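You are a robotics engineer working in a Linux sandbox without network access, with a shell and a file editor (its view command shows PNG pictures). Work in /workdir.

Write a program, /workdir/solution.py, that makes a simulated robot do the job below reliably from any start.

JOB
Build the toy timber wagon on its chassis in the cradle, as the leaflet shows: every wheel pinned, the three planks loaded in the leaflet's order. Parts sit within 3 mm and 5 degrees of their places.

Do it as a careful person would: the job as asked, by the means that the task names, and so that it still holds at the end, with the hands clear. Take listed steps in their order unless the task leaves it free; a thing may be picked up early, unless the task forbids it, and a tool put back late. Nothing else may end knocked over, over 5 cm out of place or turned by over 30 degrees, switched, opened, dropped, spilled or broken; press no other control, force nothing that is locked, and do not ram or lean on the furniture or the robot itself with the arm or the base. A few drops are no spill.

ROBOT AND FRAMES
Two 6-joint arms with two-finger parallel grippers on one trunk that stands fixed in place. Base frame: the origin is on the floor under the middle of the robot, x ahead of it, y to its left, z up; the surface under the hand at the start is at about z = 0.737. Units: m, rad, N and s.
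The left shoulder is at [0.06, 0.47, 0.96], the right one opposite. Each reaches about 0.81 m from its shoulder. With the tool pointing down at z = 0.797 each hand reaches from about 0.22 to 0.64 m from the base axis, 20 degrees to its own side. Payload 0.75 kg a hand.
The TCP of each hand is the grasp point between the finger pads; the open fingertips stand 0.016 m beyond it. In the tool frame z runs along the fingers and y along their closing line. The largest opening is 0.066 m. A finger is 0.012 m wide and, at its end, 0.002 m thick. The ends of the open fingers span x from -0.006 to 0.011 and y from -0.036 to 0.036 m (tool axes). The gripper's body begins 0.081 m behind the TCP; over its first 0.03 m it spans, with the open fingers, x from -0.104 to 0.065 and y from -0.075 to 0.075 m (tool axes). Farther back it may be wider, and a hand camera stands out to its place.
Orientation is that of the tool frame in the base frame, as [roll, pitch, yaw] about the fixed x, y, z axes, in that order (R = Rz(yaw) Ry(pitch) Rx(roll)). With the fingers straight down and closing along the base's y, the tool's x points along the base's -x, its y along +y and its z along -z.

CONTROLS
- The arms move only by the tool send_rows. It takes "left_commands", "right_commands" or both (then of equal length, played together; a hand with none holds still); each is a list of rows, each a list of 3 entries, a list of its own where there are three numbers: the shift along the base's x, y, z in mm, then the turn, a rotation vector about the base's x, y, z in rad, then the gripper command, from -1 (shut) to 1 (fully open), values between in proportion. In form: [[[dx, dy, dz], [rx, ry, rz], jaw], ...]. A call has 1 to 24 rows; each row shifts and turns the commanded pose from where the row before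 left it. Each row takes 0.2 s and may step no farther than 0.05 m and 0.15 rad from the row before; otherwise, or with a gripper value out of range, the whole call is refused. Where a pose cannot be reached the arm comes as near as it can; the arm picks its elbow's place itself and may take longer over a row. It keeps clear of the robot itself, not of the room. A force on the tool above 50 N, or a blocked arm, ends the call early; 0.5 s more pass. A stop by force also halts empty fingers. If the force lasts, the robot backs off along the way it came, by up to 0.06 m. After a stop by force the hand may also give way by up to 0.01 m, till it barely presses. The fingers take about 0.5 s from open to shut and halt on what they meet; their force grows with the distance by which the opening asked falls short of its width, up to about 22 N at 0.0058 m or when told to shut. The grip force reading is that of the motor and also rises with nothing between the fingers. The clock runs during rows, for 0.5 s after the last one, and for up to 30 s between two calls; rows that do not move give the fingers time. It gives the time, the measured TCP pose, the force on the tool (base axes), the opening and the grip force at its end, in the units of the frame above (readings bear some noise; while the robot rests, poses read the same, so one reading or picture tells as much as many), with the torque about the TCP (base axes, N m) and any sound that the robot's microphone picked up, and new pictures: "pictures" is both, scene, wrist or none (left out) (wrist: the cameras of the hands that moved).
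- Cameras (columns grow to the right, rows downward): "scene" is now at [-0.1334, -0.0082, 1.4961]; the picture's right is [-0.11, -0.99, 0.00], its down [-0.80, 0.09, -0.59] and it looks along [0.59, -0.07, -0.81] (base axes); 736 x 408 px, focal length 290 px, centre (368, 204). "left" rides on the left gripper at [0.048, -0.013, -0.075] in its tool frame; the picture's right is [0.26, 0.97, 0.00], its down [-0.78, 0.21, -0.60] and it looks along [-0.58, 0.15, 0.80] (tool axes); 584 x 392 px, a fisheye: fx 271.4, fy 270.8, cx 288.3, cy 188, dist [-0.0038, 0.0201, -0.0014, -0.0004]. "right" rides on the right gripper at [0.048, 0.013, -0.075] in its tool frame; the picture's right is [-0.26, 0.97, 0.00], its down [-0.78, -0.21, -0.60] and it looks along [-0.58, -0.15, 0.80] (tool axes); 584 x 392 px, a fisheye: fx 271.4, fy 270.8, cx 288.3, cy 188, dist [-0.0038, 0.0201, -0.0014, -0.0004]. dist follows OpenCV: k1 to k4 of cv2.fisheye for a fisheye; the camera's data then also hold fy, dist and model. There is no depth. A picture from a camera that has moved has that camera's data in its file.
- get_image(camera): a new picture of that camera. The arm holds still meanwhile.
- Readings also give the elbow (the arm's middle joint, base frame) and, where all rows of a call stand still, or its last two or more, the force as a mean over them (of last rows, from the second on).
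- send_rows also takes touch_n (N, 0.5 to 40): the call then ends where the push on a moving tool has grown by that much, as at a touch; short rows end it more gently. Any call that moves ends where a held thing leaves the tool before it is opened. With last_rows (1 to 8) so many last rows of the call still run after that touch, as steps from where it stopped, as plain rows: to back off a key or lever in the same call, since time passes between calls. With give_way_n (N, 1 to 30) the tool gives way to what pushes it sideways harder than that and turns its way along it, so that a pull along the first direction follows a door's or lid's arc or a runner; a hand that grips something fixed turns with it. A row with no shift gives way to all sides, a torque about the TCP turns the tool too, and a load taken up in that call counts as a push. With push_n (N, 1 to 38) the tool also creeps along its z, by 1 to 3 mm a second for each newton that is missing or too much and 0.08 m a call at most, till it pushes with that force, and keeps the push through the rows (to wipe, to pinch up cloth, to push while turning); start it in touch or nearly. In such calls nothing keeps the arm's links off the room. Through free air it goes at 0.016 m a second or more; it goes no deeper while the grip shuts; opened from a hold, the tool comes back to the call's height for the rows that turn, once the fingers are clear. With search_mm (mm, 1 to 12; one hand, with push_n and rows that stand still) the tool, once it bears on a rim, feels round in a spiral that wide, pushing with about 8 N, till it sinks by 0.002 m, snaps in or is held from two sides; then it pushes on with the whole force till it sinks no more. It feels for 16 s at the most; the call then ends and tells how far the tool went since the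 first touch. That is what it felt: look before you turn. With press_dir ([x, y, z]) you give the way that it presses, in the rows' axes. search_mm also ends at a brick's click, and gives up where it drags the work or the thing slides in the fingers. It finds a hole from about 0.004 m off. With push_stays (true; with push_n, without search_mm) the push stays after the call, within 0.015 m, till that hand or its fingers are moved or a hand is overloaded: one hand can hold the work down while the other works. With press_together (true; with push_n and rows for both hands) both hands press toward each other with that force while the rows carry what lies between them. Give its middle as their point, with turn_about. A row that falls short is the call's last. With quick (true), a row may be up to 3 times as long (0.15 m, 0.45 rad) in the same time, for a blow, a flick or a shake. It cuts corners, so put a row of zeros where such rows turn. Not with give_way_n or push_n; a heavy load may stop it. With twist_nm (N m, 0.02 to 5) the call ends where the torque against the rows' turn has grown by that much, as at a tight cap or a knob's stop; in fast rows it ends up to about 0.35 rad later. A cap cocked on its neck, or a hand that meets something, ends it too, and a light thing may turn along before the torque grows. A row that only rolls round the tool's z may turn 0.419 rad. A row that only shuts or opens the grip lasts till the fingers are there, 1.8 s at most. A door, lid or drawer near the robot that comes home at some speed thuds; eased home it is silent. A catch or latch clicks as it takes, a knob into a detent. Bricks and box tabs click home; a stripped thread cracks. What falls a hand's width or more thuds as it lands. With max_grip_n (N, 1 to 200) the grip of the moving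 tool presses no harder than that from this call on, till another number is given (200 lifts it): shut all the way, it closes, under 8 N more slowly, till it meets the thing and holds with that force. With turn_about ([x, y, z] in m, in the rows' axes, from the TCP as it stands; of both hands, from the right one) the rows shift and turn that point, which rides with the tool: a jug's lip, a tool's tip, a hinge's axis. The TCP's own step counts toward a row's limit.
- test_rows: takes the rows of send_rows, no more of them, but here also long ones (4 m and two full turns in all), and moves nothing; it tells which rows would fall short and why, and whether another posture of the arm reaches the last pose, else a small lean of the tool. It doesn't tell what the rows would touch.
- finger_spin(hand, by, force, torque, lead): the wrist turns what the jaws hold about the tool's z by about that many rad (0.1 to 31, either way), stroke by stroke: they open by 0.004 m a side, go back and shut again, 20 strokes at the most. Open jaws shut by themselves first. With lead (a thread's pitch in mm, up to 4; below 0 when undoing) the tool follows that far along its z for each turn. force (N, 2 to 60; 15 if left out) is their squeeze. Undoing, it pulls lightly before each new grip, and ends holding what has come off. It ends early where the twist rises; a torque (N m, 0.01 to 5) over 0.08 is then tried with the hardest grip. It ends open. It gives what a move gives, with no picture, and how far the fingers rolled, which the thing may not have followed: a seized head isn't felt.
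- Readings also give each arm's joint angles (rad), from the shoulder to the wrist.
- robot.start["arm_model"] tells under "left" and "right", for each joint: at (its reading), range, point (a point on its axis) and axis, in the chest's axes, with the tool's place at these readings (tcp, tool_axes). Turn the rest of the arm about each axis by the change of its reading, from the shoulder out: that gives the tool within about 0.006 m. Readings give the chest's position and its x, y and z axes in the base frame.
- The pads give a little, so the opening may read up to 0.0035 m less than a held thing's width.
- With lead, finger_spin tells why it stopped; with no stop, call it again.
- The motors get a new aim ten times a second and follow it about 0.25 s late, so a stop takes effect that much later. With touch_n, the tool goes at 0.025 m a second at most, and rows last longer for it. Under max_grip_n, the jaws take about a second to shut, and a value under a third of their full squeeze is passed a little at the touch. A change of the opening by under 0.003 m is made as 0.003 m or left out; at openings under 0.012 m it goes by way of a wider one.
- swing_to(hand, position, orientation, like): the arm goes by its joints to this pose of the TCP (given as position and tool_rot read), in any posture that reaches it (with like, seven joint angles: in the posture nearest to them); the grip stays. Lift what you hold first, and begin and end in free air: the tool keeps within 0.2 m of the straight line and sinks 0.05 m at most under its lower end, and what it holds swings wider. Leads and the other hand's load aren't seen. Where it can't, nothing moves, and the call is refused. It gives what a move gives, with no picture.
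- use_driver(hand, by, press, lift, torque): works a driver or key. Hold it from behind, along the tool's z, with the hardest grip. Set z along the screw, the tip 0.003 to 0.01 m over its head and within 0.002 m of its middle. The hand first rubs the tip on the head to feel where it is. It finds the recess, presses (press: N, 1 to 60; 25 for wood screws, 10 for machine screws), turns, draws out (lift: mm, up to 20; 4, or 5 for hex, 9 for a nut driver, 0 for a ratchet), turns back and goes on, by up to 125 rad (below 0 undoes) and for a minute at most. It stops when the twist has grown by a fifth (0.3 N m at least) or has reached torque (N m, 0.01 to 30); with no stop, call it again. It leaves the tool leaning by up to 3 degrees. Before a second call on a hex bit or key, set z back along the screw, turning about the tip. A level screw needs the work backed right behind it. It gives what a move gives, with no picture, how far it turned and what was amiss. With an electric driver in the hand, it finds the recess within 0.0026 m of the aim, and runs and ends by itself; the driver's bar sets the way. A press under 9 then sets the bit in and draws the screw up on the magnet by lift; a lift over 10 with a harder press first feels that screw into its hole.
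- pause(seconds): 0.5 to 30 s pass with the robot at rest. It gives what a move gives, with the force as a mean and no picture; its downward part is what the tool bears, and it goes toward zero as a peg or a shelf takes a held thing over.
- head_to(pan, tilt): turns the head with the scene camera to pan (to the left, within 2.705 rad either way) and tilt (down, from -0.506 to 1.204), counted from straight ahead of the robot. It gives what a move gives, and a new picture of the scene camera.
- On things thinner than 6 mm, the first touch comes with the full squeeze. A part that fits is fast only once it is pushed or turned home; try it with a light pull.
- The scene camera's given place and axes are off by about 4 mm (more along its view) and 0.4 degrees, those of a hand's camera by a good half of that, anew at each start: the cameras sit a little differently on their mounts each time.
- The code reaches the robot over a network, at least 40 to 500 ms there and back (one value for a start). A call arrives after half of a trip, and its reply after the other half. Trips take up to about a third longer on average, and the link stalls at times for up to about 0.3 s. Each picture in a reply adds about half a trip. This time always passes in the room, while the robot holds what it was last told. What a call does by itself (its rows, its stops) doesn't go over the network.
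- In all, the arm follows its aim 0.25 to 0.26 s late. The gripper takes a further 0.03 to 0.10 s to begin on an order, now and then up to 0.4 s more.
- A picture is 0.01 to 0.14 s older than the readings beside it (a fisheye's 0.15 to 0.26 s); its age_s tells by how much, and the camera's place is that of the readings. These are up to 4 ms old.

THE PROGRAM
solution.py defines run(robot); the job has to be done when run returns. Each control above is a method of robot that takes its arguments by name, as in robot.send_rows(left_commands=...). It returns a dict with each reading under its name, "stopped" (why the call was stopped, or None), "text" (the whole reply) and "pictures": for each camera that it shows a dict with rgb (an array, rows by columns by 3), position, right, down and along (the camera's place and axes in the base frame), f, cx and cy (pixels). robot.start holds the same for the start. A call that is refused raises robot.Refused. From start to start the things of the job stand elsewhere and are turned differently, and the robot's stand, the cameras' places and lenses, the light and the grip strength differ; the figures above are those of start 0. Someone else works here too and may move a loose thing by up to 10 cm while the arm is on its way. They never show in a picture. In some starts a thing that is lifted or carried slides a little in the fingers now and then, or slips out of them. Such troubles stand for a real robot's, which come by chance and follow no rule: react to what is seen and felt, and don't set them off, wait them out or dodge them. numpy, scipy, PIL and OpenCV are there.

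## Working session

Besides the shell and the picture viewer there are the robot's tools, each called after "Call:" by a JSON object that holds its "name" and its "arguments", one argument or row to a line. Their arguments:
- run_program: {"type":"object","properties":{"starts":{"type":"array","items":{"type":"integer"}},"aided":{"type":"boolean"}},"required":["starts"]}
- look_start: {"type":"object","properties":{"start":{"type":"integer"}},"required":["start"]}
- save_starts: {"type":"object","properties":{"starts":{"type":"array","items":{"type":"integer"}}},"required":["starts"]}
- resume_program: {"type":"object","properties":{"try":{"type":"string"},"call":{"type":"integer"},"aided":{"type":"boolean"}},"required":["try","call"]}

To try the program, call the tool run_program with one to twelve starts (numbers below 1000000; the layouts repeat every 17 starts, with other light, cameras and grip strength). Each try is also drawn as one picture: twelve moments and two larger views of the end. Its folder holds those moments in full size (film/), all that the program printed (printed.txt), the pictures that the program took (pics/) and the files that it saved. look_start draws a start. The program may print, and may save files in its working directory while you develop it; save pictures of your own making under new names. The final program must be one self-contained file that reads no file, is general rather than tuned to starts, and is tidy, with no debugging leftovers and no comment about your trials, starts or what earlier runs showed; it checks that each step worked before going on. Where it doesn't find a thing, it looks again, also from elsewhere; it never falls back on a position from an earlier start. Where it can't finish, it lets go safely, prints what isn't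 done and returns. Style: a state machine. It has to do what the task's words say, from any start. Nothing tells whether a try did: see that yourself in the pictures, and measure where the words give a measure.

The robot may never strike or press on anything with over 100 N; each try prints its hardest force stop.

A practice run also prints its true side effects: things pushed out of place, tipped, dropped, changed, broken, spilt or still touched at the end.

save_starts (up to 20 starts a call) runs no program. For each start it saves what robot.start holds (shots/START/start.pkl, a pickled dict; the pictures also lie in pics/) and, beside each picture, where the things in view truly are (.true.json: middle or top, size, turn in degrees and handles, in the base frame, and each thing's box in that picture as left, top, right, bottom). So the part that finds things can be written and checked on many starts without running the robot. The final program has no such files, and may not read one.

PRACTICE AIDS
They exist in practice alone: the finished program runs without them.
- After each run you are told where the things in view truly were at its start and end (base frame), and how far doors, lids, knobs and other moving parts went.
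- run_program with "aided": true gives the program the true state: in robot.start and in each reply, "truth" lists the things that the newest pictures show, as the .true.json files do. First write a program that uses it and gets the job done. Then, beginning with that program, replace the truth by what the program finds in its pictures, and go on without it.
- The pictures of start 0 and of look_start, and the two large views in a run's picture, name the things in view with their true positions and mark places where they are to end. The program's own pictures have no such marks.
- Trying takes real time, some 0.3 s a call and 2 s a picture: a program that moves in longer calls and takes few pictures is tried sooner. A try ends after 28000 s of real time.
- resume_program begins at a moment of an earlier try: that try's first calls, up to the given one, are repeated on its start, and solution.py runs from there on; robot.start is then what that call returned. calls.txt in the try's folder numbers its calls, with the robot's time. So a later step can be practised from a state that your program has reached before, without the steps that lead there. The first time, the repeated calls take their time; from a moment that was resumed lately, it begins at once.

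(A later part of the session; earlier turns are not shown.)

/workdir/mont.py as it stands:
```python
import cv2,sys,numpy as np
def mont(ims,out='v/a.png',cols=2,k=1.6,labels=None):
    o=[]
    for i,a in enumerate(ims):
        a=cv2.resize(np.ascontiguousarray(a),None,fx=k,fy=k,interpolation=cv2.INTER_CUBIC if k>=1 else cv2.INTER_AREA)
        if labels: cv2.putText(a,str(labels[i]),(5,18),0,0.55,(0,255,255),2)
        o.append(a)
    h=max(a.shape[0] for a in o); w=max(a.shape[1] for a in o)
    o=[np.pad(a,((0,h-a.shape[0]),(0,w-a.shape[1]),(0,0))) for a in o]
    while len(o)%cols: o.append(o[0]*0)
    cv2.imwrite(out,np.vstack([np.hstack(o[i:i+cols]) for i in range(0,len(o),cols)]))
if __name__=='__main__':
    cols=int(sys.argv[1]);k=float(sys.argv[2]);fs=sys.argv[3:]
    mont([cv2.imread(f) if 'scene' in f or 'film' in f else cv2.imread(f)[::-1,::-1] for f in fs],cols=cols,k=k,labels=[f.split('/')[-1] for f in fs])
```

```bash
cd /workdir && cat src/45_site.py src/70_plan.py; cat mk.sh
```

```text
# ---------------------------------------------------------------- what is known of the workplace

class Setback(Exception):
    """A step did not work out."""


class Blocked(Setback):
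    """An arm was held up by something."""


class Site:
    """The jig's place in the base frame, and everything on and around it in the work frame."""

    def __init__(self, frame, scale):
        self.set_up(frame, scale)

    def set_up(self, frame, scale):
        self.frame, self.first_frame, self.scale = frame, frame, scale
        self.jig, self.chassis = Body("jig", jig_solids(scale), pose()), Body("chassis", chassis_solids(scale), pose())
        self.seats, self.parts = kit(scale)

    def room(self):
        base = inv(self.frame)
        return [Body("room", room_solids(self.scale), base @ self.first_frame), Body("stand", stand_solids(), base)]

    def known(self, *but):
        return [b for b in [self.jig, self.chassis] + self.parts if b.pose is not None and b not in but]

    def scene(self, *but):
        return self.known(*but) + self.room()

    def wagon(self):
        return [self.chassis] + [seat.part for seat in self.seats if seat.part]

    def loose(self, kind=None):
        return [part for part in self.parts if part.pose is not None and not part.seat and kind in (None, part.kind)]

    def lost(self, kind=None):
        return [part for part in self.parts if part.pose is None and kind in (None, part.kind)]

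    def empty(self, kind=None):
        return [seat for seat in self.seats if not seat.part and kind in (None, seat.kind)]

    def covering(self, seat):
        return [other.part for other in self.seats if other.part and other.covers(seat)]

    def home(self, seat):
        return self.chassis.pose @ seat.place

    def offset(self, seat, place):
        """How far the nose of a part at some place is beside a seat's axis, and how far it still has to go."""
        kind, home = seat.kind, self.home(seat)
        noses = np.array([(k * 0.5 * kind.half[0] * (not kind.round), 0, -kind.half[2]) for k in (1, -1)])
        moves = apply(inv(home) @ kind.aligned(place, home), noses) - noses
        return norm(moves[:, :2]).max(), moves[:, 2].mean()

    def entered(self, seat, place, play=6):
        aside, height = self.offset(seat, place)
        return aside < play and -4 < height < seat.depth - seat.chamfer - 1.2

    def begun(self, part):
        return any(self.entered(seat, part.pose) for seat in self.empty(part.kind))

    def inward(self, part):
        """The direction away from the board's edge, if a round part lies on the very edge. Else it has no length."""
        edges = [(sign * (part.pose[:3, 3] @ axis - edge * self.scale), sign * axis)
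                 for axis, span in ((X, BOARD_X), (Y, BOARD_Y)) for sign, edge in zip((1, -1), span)]
        inside, direction = min(edges, key=first)
        return direction * (part.kind.round and inside < 8 and not part.on_bench())

    def under_wagon(self, part):
        low = part.hull[:, 2].max() < 32 and not self.begun(part)
        return low and Relief(self.wagon(), 2, (2,)).above(part.hull).min() < 0


class Relief:
    """A height map of the workplace, which tells how near points come to the bodies in it."""
    CORNER, SPAN = np.array([-520, -660]), np.array([860, 1320])

    def __init__(self, bodies, cell=1, radii=(0, 1, 2, 3, 5, 8, 12, 17)):
        self.cell, self.size = cell, self.SPAN // cell
        height = np.full(self.size, -100, np.float32)
        for body in bodies:
            for solid in body.solids:
                eye = apply(body.pose, solid.centre) + 1e5 * Z
                start = apply(inv(body.pose), eye)
                rim = self.cells(apply(body.pose, np.vstack([points for points, _ in solid.outline(start, 3)])))
                (i0, j0), (i1, j1) = rim.min(0), rim.max(0) + 1
                for strip in (slice(i, min(i + 32, i1)) for i in range(i0, i1, 32)):
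                    grid = np.moveaxis(np.mgrid[strip, j0:j1, 0:1], 0, -1).reshape(-1, 3) * cell + (*self.CORNER, 0)
                    rays = unit(grid - eye)
                    top = eye[2] + rays[:, 2] * solid.hit(start, rays @ body.pose[:3, :3])[0]
                    height[strip, j0:j1] = np.maximum(height[strip, j0:j1], top.reshape(-1, j1 - j0))
        self.layers = np.zeros((*self.size, len(radii)), np.float16)
        for layer, more in enumerate(np.diff((0,) + radii) // cell):
            height = cv2.dilate(height, cv2.getStructuringElement(cv2.MORPH_ELLIPSE, (2 * more + 1,) * 2))
            self.layers[..., layer] = height
        self.beside = np.float32(np.add(radii, (0,) + radii[:-1]) / 2)

    def cells(self, points):
        return np.clip(np.rint((points[..., :2] - self.CORNER) / self.cell).astype(int), 0, self.size - 1)

    def above(self, points):
        """How high the points lie over everything within each of the radii."""
        cells = self.cells(points)
        return points[..., 2:].astype(np.float32) - self.layers[cells[..., 0], cells[..., 1]]

    def clearance(self, points):
        return np.sqrt((np.maximum(self.above(points), 0) ** 2 + self.beside ** 2).min(-1))


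# ---------------------------------------------------------------- choosing how to hold a part

class Hold:
    """An arm's grip on a part at some place, with the opening that the fingers have room for there.

    Under the wagon, the hand comes in from one side and drags the part out to one side.
    """

    def __init__(self, cost=np.inf, arm=None, grip=None, place=None, opening=None):
        self.cost, self.arm, self.grip, self.place, self.opening = cost, arm, grip, place, opening
        self.way_in = self.way_out = ORIGIN


def cheapest(holds):
    return min(holds, key=lambda hold: hold.cost, default=Hold())


def crowding(relief, arm, tools, opening):
    """The cost of how near the open hand comes to other things. The fingertips may touch the ground."""
    points = hand_skin(arm.sign, round(opening))
    behind = FINGERTIP[2] - points[:, 2]
    room = relief.clearance(apply(tools, points) + np.outer(np.maximum(3.5 - behind / 8, 0), Z))
    return 3 * ramp((room / (1.5 + 0.045 * behind)).min(1), 2.2, 0.3)


def blindness(arm, tools, gap, marks):
    """The cost of how little the hand's camera sees of some marks, past the fingers."""
    eye, points = arm.mount[:3, 3], (marks - tools[:, None, :3, 3]) @ tools[:, :3, :3]
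    rays = unit(points - eye)
    hidden = cast(eye, rays.reshape(-1, 3), [Body("hand", finger_solids(gap) + palm_solids(gap), pose())])[3] >= 0
    shown = (abs(rays @ arm.mount[:3, :3] - Z) < (0.8, 0.6, 0.45)).all(-1) & ~hidden.reshape(rays.shape[:2])
    return 2.5 * np.exp(-12 * (shown * 120 / np.maximum(norm(points - eye), 80)).mean(1))


def best_hold(arm, kind, grip, place, relief, demands):
    """The best of the part's turns for holding it at a place. The demands give further costs of the tool's poses."""
    places, best = place @ kind.turns, Hold()
    places = places[(places @ grip.pose)[:, 2, 2] < -0.2]
    tools = places @ grip.pose
    cost = arm.strain(tools) + 4 * tools[:, 2, 1] ** 2 + 0.6 * tools[:, 2, 0] ** 2 + grip.risk
    places, cost = places[cost < np.inf], cost[cost < np.inf]
    if not len(cost):
        return best
    cost += demands(places @ grip.pose)
    for play, extra in ((13, 0), (9, 0.3), (5, 0.9)):
        total = cost + extra + crowding(relief, arm, places @ grip.pose, grip.width + play)
        best = cheapest([best, Hold(total.min(), arm, grip, places[total.argmin()], grip.width + play)])
        if best.cost < cost.min() + extra + 0.3:
            break
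    return best


def lanes(site):
    """The room that the wheels which are still to be fitted need on their way onto the axles."""
    return [Body(seat.name, box("room", (-r - 4, r + 4), (-r, r), (-14, seat.depth + 27)), site.home(seat))
            for seat in site.empty() if "wheel" in seat.name for r in seat.kind.half[:1]]


def free_spots(site, part):
    """The roomiest points on the board, one in each of some regions that both arms can reach."""
    relief = Relief(site.scene(part) + lanes(site), 4, (0,))
    room = cv2.distanceTransform(np.uint8(abs(relief.layers[..., 0]) < 1), cv2.DIST_L2, 5) * relief.cell
    spots = []
    for (x0, x1), (y0, y1) in itertools.product(((-150, -60), (-60, 90)), ((-170, -30), (-30, 170))):
        grid = np.mgrid[x0:x1:4, y0:y1:4, 0:1].reshape(3, -1).T
        free = room[tuple(relief.cells(grid).T)]
        spots.append((free.max(), grid[free.argmax()]))
    return [(free, spot) for free, spot in sorted(spots, key=first, reverse=True)[:3] if free > 18]


class Cave:
    """The room around a part that lies under the wagon, and the ways in which it can be drawn out into the open."""

    def __init__(self, site, part, top):
        self.top, self.floor = top, Relief(site.scene(part, *site.wagon()))
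        self.roof = Relief([body.moved(np.diag([1, 1, -1, 1]) @ body.pose) for body in site.wagon()])
        core, self.exits = apply(part.pose, part.kind.hull * (1 - 1.5 / part.kind.half)), []
        for heading in all_round(20):
            way = np.outer(np.arange(6, 120, 6), heading[:3, 0])
            out = top.above(core + way[:, None])[..., 5].min(1) > 0
            if out.any() and self.clearance(core + way[:out.argmax() + 1, None]).min() > 1:
                self.exits.append(way[out.argmax()])

    def clearance(self, points):
        below = np.minimum(self.floor.clearance(points), self.roof.clearance(points * (1, 1, -1)))
        return np.maximum(self.top.clearance(points), below)

    def passage(self, arm, tool, way, opening):
        """The cost of moving the hand along a way that ends in the open."""
        tools = np.array([pose(way * share) @ tool for share in np.linspace(1, 0, int(norm(way) / 10) + 2)[:-1]])
        cost = crowding(self.top, arm, tools[:1], opening)[0] + ramp(arm.joints_for(tools[0])[1], 10, 2)
        return cost if cost == np.inf else max(cost, crowding(self, arm, tools, opening).max()) + norm(way) / 40

    def add_ways(self, hold):
        """The open hand goes in along its fingers, and the closed one drags the part out over the ground."""
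        arm, tool = hold.arm, hold.place @ hold.grip.pose
        ins = [(self.passage(arm, tool, way, hold.opening), way) for way in np.outer((-30, -45, -65), tool[:3, 2])]
        outs = [(self.passage(arm, tool, way, hold.grip.closed.width), way) for way in self.exits]
        (cost_in, hold.way_in), (cost_out, hold.way_out) = (min(ways, key=first, default=(np.inf, ORIGIN))
                                                            for ways in (ins, outs))
        hold.cost += cost_in + cost_out


class Planner:
    """Weighs the ways of getting one part to a seat, straight or by way of the board."""

    def __init__(self, site, arms, part, seats):
        self.site, self.arms, self.part, self.kind = site, arms, part, part.kind
        self.relief = Relief(site.scene(part))
        self.cave = site.under_wagon(part) and Cave(site, part, self.relief)
        self.marks = np.vstack([apply(body.pose, points) for body in site.wagon() for solid in body.solids
                                if solid.paint != "hole" for points, _ in solid.outline(1e3 * Z, 25)])[::3]
        self.fitting = {(arm, grip): grip.cost + cheapest(self.at_seat(arm, grip, seat) for seat in seats).cost
                        for arm in arms for grip in self.kind.grips if grip.cost < np.inf}

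    def hold(self, arm, grip, place, demands=lambda tools: 0):
        if self.cave and place is self.part.pose:
            closed = functools.partial(crowding, self.cave, arm, opening=grip.closed.width)
            hold = best_hold(arm, self.kind, grip, place, self.cave, closed)
            if hold.cost < np.inf:
                self.cave.add_ways(hold)
        else:
            hold = best_hold(arm, self.kind, grip, place, self.relief, demands)
        hold.cost += 0.7 * self.part.tried_grips.count((arm, grip))
        return hold

    def at_seat(self, arm, grip, seat):
        """The hand has to see the wagon, and to reach the start of the way into the seat."""
        def demands(tools):
            starts = pose(seat.place[:3, 2] * (seat.depth + 6)) @ tools
            return blindness(arm, tools, grip.width, self.marks) + ramp(arm.joints_for(starts)[1], 10, 2)

        return self.hold(arm, grip, self.site.home(seat), demands)

    def to_fit(self, place):
        """The best hold on the part at a place from which it can go straight into its seat."""
        holds = [self.hold(arm, grip, place) for (arm, grip), cost in self.fitting.items() if cost < np.inf]
        for hold in holds:
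            hold.cost += self.fitting.get((hold.arm, hold.grip), 0)
        return cheapest(holds)

    def stages(self):
        """Places at which the part may be put down, each with the cost of going on from there."""
        kind, others, stages = self.kind, self.site.known(self.part), []
        berths = [(0, berth) for berth in kind.berths
                  if kind.name != "stake" and all(norm((other.pose - berth)[:3, 3]) > 35 for other in others)]
        for places in [berths] + [self.on_board(rest, 3 * number) for number, rest in enumerate(kind.stands)]:
            weighed = [(cost + min(self.to_fit(place).cost, 12), place) for cost, place in places]
            stages += sorted(weighed, key=first)[:12]
        return sorted(stages, key=first)

    def on_board(self, rest, cost):
        """Places for the part on the free spots of the board, with the cost of how tight they are."""
        for free, spot in free_spots(self.site, self.part):
            for yaw in range(0, 45 if self.kind.round and abs(rest[2, 2]) > 0.9 else 360, 45):
                place = pose(spot) @ turn(Z, yaw) @ rest
                hull = apply(place, self.kind.hull)
                if self.relief.above(hull)[:, -3].min() > -1:
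                    yield cost + 2 * ramp(free - norm(hull[:, :2] - spot[:2]).max(), 20, -12), place

    def to_put_down(self, arm, grip):
        best = Hold()
        for onward, place in self.stages:
            if onward < best.cost:
                hold = self.hold(arm, grip, place)
                hold.cost += onward
                best = cheapest([best, hold])
        return best

    def to_shift(self):
        """The best hold on the part for putting it down at a better place."""
        grips, best = self.kind.grips, Hold()
        for _ in range(10):
            holds = [self.hold(arm, grip, self.part.pose) for arm in self.arms for grip in grips]
            for hold in sorted(holds, key=lambda hold: hold.cost):
                if self.stages and hold.cost + self.stages[0][0] < best.cost:
                    hold.cost += self.to_put_down(hold.arm, hold.grip.closed).cost
                    best = cheapest([best, hold])
            if best.cost < np.inf:
                break
            grips = [grip.varied() for grip in self.kind.grips]
        return best
#!/bin/bash
# mk.sh [extra python lines...] : dev build
cd /workdir; cat src/*.py exp/hooks.py > solution.py; for l in "$@"; do echo "$l" >> solution.py; done; python3 -c "compile(open('solution.py').read(),'s','exec')"
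```

```bash
cd /workdir && P=runs/042_start243/pics; ls $P | grep png | sort -n | awk -F_ '$1>=1000' | tr '\n' ' '; echo; cat exp/hooks.py; sed -n 709,940p runs/042_start243/calls.txt | awk '{printf "%s:%s%s ", $1,$2,($4=="get_image"?"*":"")}'
```

```text
# ======== dev hooks
import pickle, os, time, traceback, io, types
np.set_printoptions(precision=1,suppress=True,linewidth=200)
LOG=[]; G=globals(); OUT=open('dev.txt','w') if __name__!='dev' else None
def say(*a):
    if OUT: print(REC.n if REC else '',*a,file=OUT,flush=True)
    else: print(*a)
REC=None
class Rec:
    def __init__(s,r): s.r=r; s.start=r.start; s.Refused=r.Refused; s.n=0; s.clock=0; s.truth=r.start.get('truth'); s.pics={}; s.all=list(s.truth or [])
    def __getattr__(s,name):
        def f(**kw):
            rep=getattr(s.r,name)(**kw); s.n+=1; s.clock=rep.get('clock',s.clock)
            if rep.get('pictures'):
                s.truth=rep.get('truth'); s.all+=s.truth or []
            extra=[l for l in rep.get('text','').split('\n') if not l.startswith(('left','right','chest','head','clock','stops so far')) and l.strip()]
            if extra and name!='get_image': say('   !!',extra,{k:v for k,v in rep.items() if not k.startswith(('left','right','chest','head','clock','text','pict','truth'))})
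            return rep
        return f
class Pk(pickle.Pickler):
    def persistent_id(s,o):
        if isinstance(o,Rec): return 'REC'
        if isinstance(o,type) and G.get(o.__name__) is o and o.__module__==Site.__module__: return o.__name__
class Up(pickle.Unpickler):
    def persistent_load(s,i): return G[i]
def dumps(o): b=io.BytesIO(); Pk(b).dump(o); return b.getvalue()
def loads(b): return Up(io.BytesIO(b)).load()
def wrap(owner,name,after=None,before=None):
    get,put=(owner.__getitem__,owner.__setitem__) if isinstance(owner,dict) else (lambda n:getattr(owner,n),lambda n,v:setattr(owner,n,v))
    f=get(name)
    @functools.wraps(f)
    def g(*a,**k):
        b=before(*a,**k) if before else None
        r=f(*a,**k)
        if after: after(r,b,*a,**k)
        return r
    put(name,g)
def tw(T): return np.r_[T[:3,3],rotvec(T)/DEG]
def true_of(site,part,place):
    c=apply(place,(0,0,-10*site.scale*(part.name=='linchpin')))
    T=[(apply(inv(site.frame),np.array(t['centre'])*1000),t) for t in REC.truth or [] if 'centre' in t and all(w in t['name'] for w in part.name.split())]
    if not T: return ''
    p,t=min(T,key=lambda x:norm(x[0]-c)); return 'true-seen %s tilt %s'%(p-c,t['tilt'])
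FITS=[]
def hook():
    wrap(Fit,'refine',lambda r,b,s,*a:FITS.append('%.2f/%d'%(s.found,s.count)))
    def pic(v,b,arm):
        FITS.clear(); v.n=REC.n
        LOG.append(dict(n=REC.n,side=arm.side,view=types.SimpleNamespace(pose=v.pose),gap=arm.gap,mount=arm.mount,q=arm.q,frame=arm.site.frame,first=arm.site.first_frame,scale=arm.site.scale,truth=REC.truth,live=v,arm=arm)); snap(True)
    def snap(new=False):
        if new and len(LOG)>1 and 'live' in LOG[-2]: LOG[-2]['pose']=LOG[-2].pop('live').pose; LOG[-2].pop('arm')
        l=LOG[-1]; arm=l['arm']; site=arm.site
        l.update(pose=l['live'].pose,tool=arm.tool,parts=[p.pose for p in site.parts],chassis=site.chassis.pose,held=site.parts.index(arm.held) if arm.held else None,in_hand=arm.in_hand)
    wrap(Arm,'picture',pic)
    wrap(G,'sight',lambda r,b,arm,part,*a:(snap(),say('   sight',*FITS,'fix',arm.fix[:3],'d',tw(part.pose@inv(b))[3:],(part.pose-b)[:3,3],'rel',(inv(arm.tool)@part.pose@B.hold.grip.pose)[:3,3] if B.hold else '','F',arm.force,true_of(arm.site,part,part.pose))),lambda arm,part,*a:part.pose)
    wrap(G,'watch',lambda r,b,arm,*a:(snap(),say('   watch',*FITS,'fix',arm.fix[:3],'inhand',tw(pose(6*Z-FINGERTIP)@arm.in_hand@B.hold.grip.pose@pose(FINGERTIP-6*Z)),'gap %.1f'%arm.gap,'F',arm.force)))
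    def off(r,b,f):
        snap(); T=inv(f.site.home(f.seat))@f.arm.tool@f.arm.in_hand@inv(f.turned); n=pose(-f.seat.kind.half[2]*Z); say('      off',tw(inv(n)@T@n),'depth %.1f'%f.seat.depth,FITS[-1])
    wrap(Fitting,'measure',off)
    def cs(r,b,site,view,seat,part):
        snap(); say('   seat',seat.name,len(view),FITS[-1],'%.1f'%r,tw(inv(site.home(seat))@seat.kind.aligned(part.pose,site.home(seat))),bool(part.seat),true_of(site,part,part.pose))
    wrap(G,'check_seat',cs)
    wrap(Finder,'identify',lambda r,b,f,spot,*a:r[0]>.4 and say('   ident',f.kind.name,len(f.stains),'%.2f'%r[0],r[1][:3,3],'tilt %d'%angle(r[1][:3,2],Z),true_of(f.site,Part(f.kind),r[1])))
    wrap(G,'look_at',lambda r,b,arms,t,*a:(snap(),say('   look_at',t,*FITS)))
    wrap(G,'confirm',lambda r,b,site,views,part,*a:len(views)>1 and say('   stand',part.name,FITS[-1],(part.pose-b)[:3,3],tw(part.pose@inv(b))[3:]),lambda s,v,part,*a:part.pose)
    wrap(G,'pull',lambda r,b,site,arms,m:say('   pull',tw(m),'got',tw(inv(b)@site.frame),'gaps',[a.gap for a in arms],[a.force for a in arms]),lambda s,*a:s.frame)
    wrap(G,'take_handle',lambda r,b,h:say('   handle',h.grip.pose[:3,3],h.grip.pose[:3,2],'%.2f'%h.cost,h.arm.gap,*FITS))
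    wrap(G,'track_wagon',lambda r,b,s,v:abs(s.chassis.pose[0,3]-b)>.7 and say('   wagon x %.1f'%s.chassis.pose[0,3],*FITS[-2:]),lambda s,v:s.chassis.pose[0,3])
    def score(r,n0,b):
        site=b.site; T=[t for t in REC.all[n0:] if 'centre' in t]; D={}
        if not T: return
        for seat in site.seats:
            c=apply(site.home(seat),(0,0,-10*site.scale*('pin' in seat.name)))
            C=[(apply(inv(site.frame),np.array(t['centre'])*1000)-c,t['tilt']) for t in T if all(w in t['name'] for w in seat.kind.name.split())]
            C=[x for x in C if norm(x[0])<25]
            if C: D[seat]=min(C,key=lambda x:norm(x[0]))
        ref=[s for s in D if 'pin' in s.name or 'bolster' in s.name]
        A=lambda s:np.c_[np.eye(3),np.cross(Z,s.place[:3,3])]
        x=np.linalg.lstsq(np.vstack([A(s) for s in ref]),np.concatenate([D[s][0] for s in ref]),rcond=None)[0]
        for s in D: say('   TRUE',s.name,D[s][0]-A(s)@x,D[s][1])
        print('true',len(D),'worst',[(s.name,round(float(norm(D[s][0]-A(s)@x)),1)) for s in sorted(D,key=lambda s:-norm(D[s][0]-A(s)@x))[:2]],'tilt',max(min(D[s][1]%90,90-D[s][1]%90) for s in D))
    wrap(Builder,'inspect',score,lambda b:len(REC.all))
    wrap(Setback,'__init__',lambda r,b,s,*a:say('## SETBACK',*a))
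    wrap(Arm,'follow',lambda r,b,a,path,*x,**k:say('         mv',len(path),'miss',(a.tool-a.tool_at(path[-1]))[:3,3],'trim',a.trim,'F',a.force))
def dump():
    L=[{k:v for k,v in l.items() if k not in('live','arm','view')} for l in LOG]; pickle.dump(L,open('log.pkl','wb'))
def run(robot):
    global REC,B
    REC=Rec(robot); hook()
    if robot.start.get('clock',0)>1:
        B,REC.n,name=loads(open(RESUME,'rb').read()); B.state=getattr(B,name); REC.n0=REC.n
        if 'patch' in G: patch(B)
    else: B=Builder(REC)
    def state(name):
        def before(b,*a):
            say('==',name,'clock %d cpu %d'%(REC.clock,time.process_time()),'board',tw(inv(b.site.first_frame)@b.site.frame)[[0,1,5]])
            if name in ('pick',):
                h=b.hold; say('  ',b.planner.part.name,b.planner.part.pose[:3,3],'->',b.seat and b.seat.name,h.arm.side,'cost %.2f'%h.cost,'grip',b.planner.part.kind.grips.index(h.grip.closed) if h.grip.closed in b.planner.part.kind.grips else -1,"risk",h.grip.risk,'open %.0f'%h.opening,'toolz',(h.place@h.grip.pose)[:3,2]*10)
            if name in CKS:
                c=copy.copy(b); c.planner=c.fitting=c.state=None
                for k in ('views',): setattr(c,k,[])
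                open('ck%04d.pkl'%REC.n,'wb').write(dumps((c,REC.n,name))); dump()
            if 'STOP' in G and STOP(b,name) or REC.clock>LIMIT: raise SystemExit
        return before
    for name in STATES:
        if hasattr(Builder,name): wrap(Builder,name,before=state(name))
    B.state=getattr(B,B.state.__name__)
    try: B.run()
    except SystemExit: pass
    except Exception: say(traceback.format_exc()); print(traceback.format_exc()[-700:])
    finally:
        dump(); print('seated',sum(bool(s.part) for s in B.site.seats),'calls',REC.n,'clock',round(REC.clock),'cpu',round(time.process_time()))
STATES='find_jig take_stock choose pick put_aside lay_down carry insert press release check review draw_near close search recover look_around inspect'.split()
CKS=('choose',); LIMIT=2000
709:1565.2* 710:1569.6 711:1572.8 712:1578.3 713:1578.4* 714:1585.0 715:1588.7 716:1592.3 717:1592.4* 718:1597.0 719:1600.7 720:1605.7 721:1605.8* 722:1611.7 723:1617.2 724:1617.3* 725:1623.7 726:1627.2 727:1630.4 728:1630.5* 729:1635.3 730:1638.5 731:1641.8 732:1645.0 733:1645.1* 734:1649.2 735:1652.5 736:1656.2 737:1659.8 738:1660.8 739:1660.9* 740:1665.0 741:1668.6 742:1669.7 743:1673.2 744:1676.4 745:1676.5* 746:1680.8 747:1684.1 748:1689.7 749:1689.8* 750:1696.1 751:1699.4 752:1702.5 753:1702.6* 754:1706.6 755:1709.6 756:1715.1 757:1715.2* 758:1721.3 759:1724.8 760:1728.1 761:1728.2* 762:1732.3 763:1735.6 764:1739.8 765:1740.0* 766:1744.9 767:1750.0 768:1750.1* 769:1755.9 770:1760.7 771:1760.8* 772:1766.4 773:1771.7 774:1771.8* 775:1777.8 776:1781.2 777:1781.4* 778:1785.5 779:1789.3 780:1789.5* 781:1794.1 782:1798.0 783:1798.1* 784:1802.7 785:1807.3 786:1807.4* 787:1812.8 788:1815.6 789:1815.7* 790:1819.1 791:1822.2 792:1822.3* 793:1825.9 794:1828.8 795:1829.0* 796:1832.3 797:1835.8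 798:1836.0* 799:1840.0 800:1845.3 801:1845.4* 802:1848.0 803:1848.1* 804:1853.9 805:1857.5 806:1861.2 807:1861.3* 808:1865.7 809:1869.4 810:1874.0 811:1874.2* 812:1877.9 813:1878.0* 814:1882.4 815:1882.5* 816:1887.1 817:1890.4 818:1893.6 819:1893.7* 820:1897.7 821:1900.9 822:1904.6 823:1904.7* 824:1909.0 825:1912.7 826:1916.4 827:1916.5* 828:1920.8 829:1924.4 830:1927.7 831:1927.8* 832:1931.7 833:1936.8 834:1936.9* 835:1942.6 836:1945.9 837:1946.0* 838:1949.9 839:1953.4 840:1956.8 841:1956.9* 842:1961.1 843:1964.5 844:1967.8 845:1968.0* 846:1971.8 847:1976.1 848:1976.2* 849:1981.0 850:1984.5 851:1984.6* 852:1988.7 853:1994.0 854:1994.1* 855:1997.9 856:2001.1 857:2001.2* 858:2005.2 859:2008.2 860:2011.7 861:2014.9 862:2015.1* 863:2019.2 864:2022.5 865:2027.8 866:2027.9* 867:2033.9 868:2037.5 869:2041.2 870:2041.3* 871:2045.0 872:2045.2* 873:2049.3 874:2049.4* 875:2055.3 876:2060.0 877:2060.1* 878:2065.5 879:2069.0 880:2072.4 881:2072.5* 882:2076.6 883:2080.1 884:2084.5 885:2084.7* 886:2089.8 887:2094.2 888:2094.4* 889:2099.4 890:2103.1 891:2103.2* 892:2107.5 893:2110.8 894:2113.9 895:2114.1* 896:2118.0 897:2121.1 898:2124.5 899:2124.7* 900:2128.8 901:2132.4 902:2132.6* 903:2136.8 904:2139.8 905:2140.0* 906:2143.6 907:2147.9 908:2148.0* 909:2152.8 910:2155.8 911:2156.0* 912:2160.0 913:2165.5 914:2165.6* 915:2168.7 916:2168.8* 917:2170.9 918:2173.3 919:2174.8 920:2179.4 921:2179.6* 922:2182.6 923:2182.8* 924:2184.8 925:2187.2 926:2188.7 927:2193.3 928:2197.9 929:2199.5 930:2201.9 931:2202.1* 932:2203.9 933:2206.3 934:2206.5* 935:2210.2 936:2213.4 937:2218.3 
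```

```bash
cd /workdir && P=runs/042_start243/pics; python mont.py 3 1.0 $P/665_left.png $P/670_left.png $P/674_left.png $P/676_left.png $P/680_left.png $P/683_left.png $P/719_left.png $P/721_left.png $P/726_left.png $P/730_left.png $P/732_left.png $P/735_left.png
```

```text
(no output)
```

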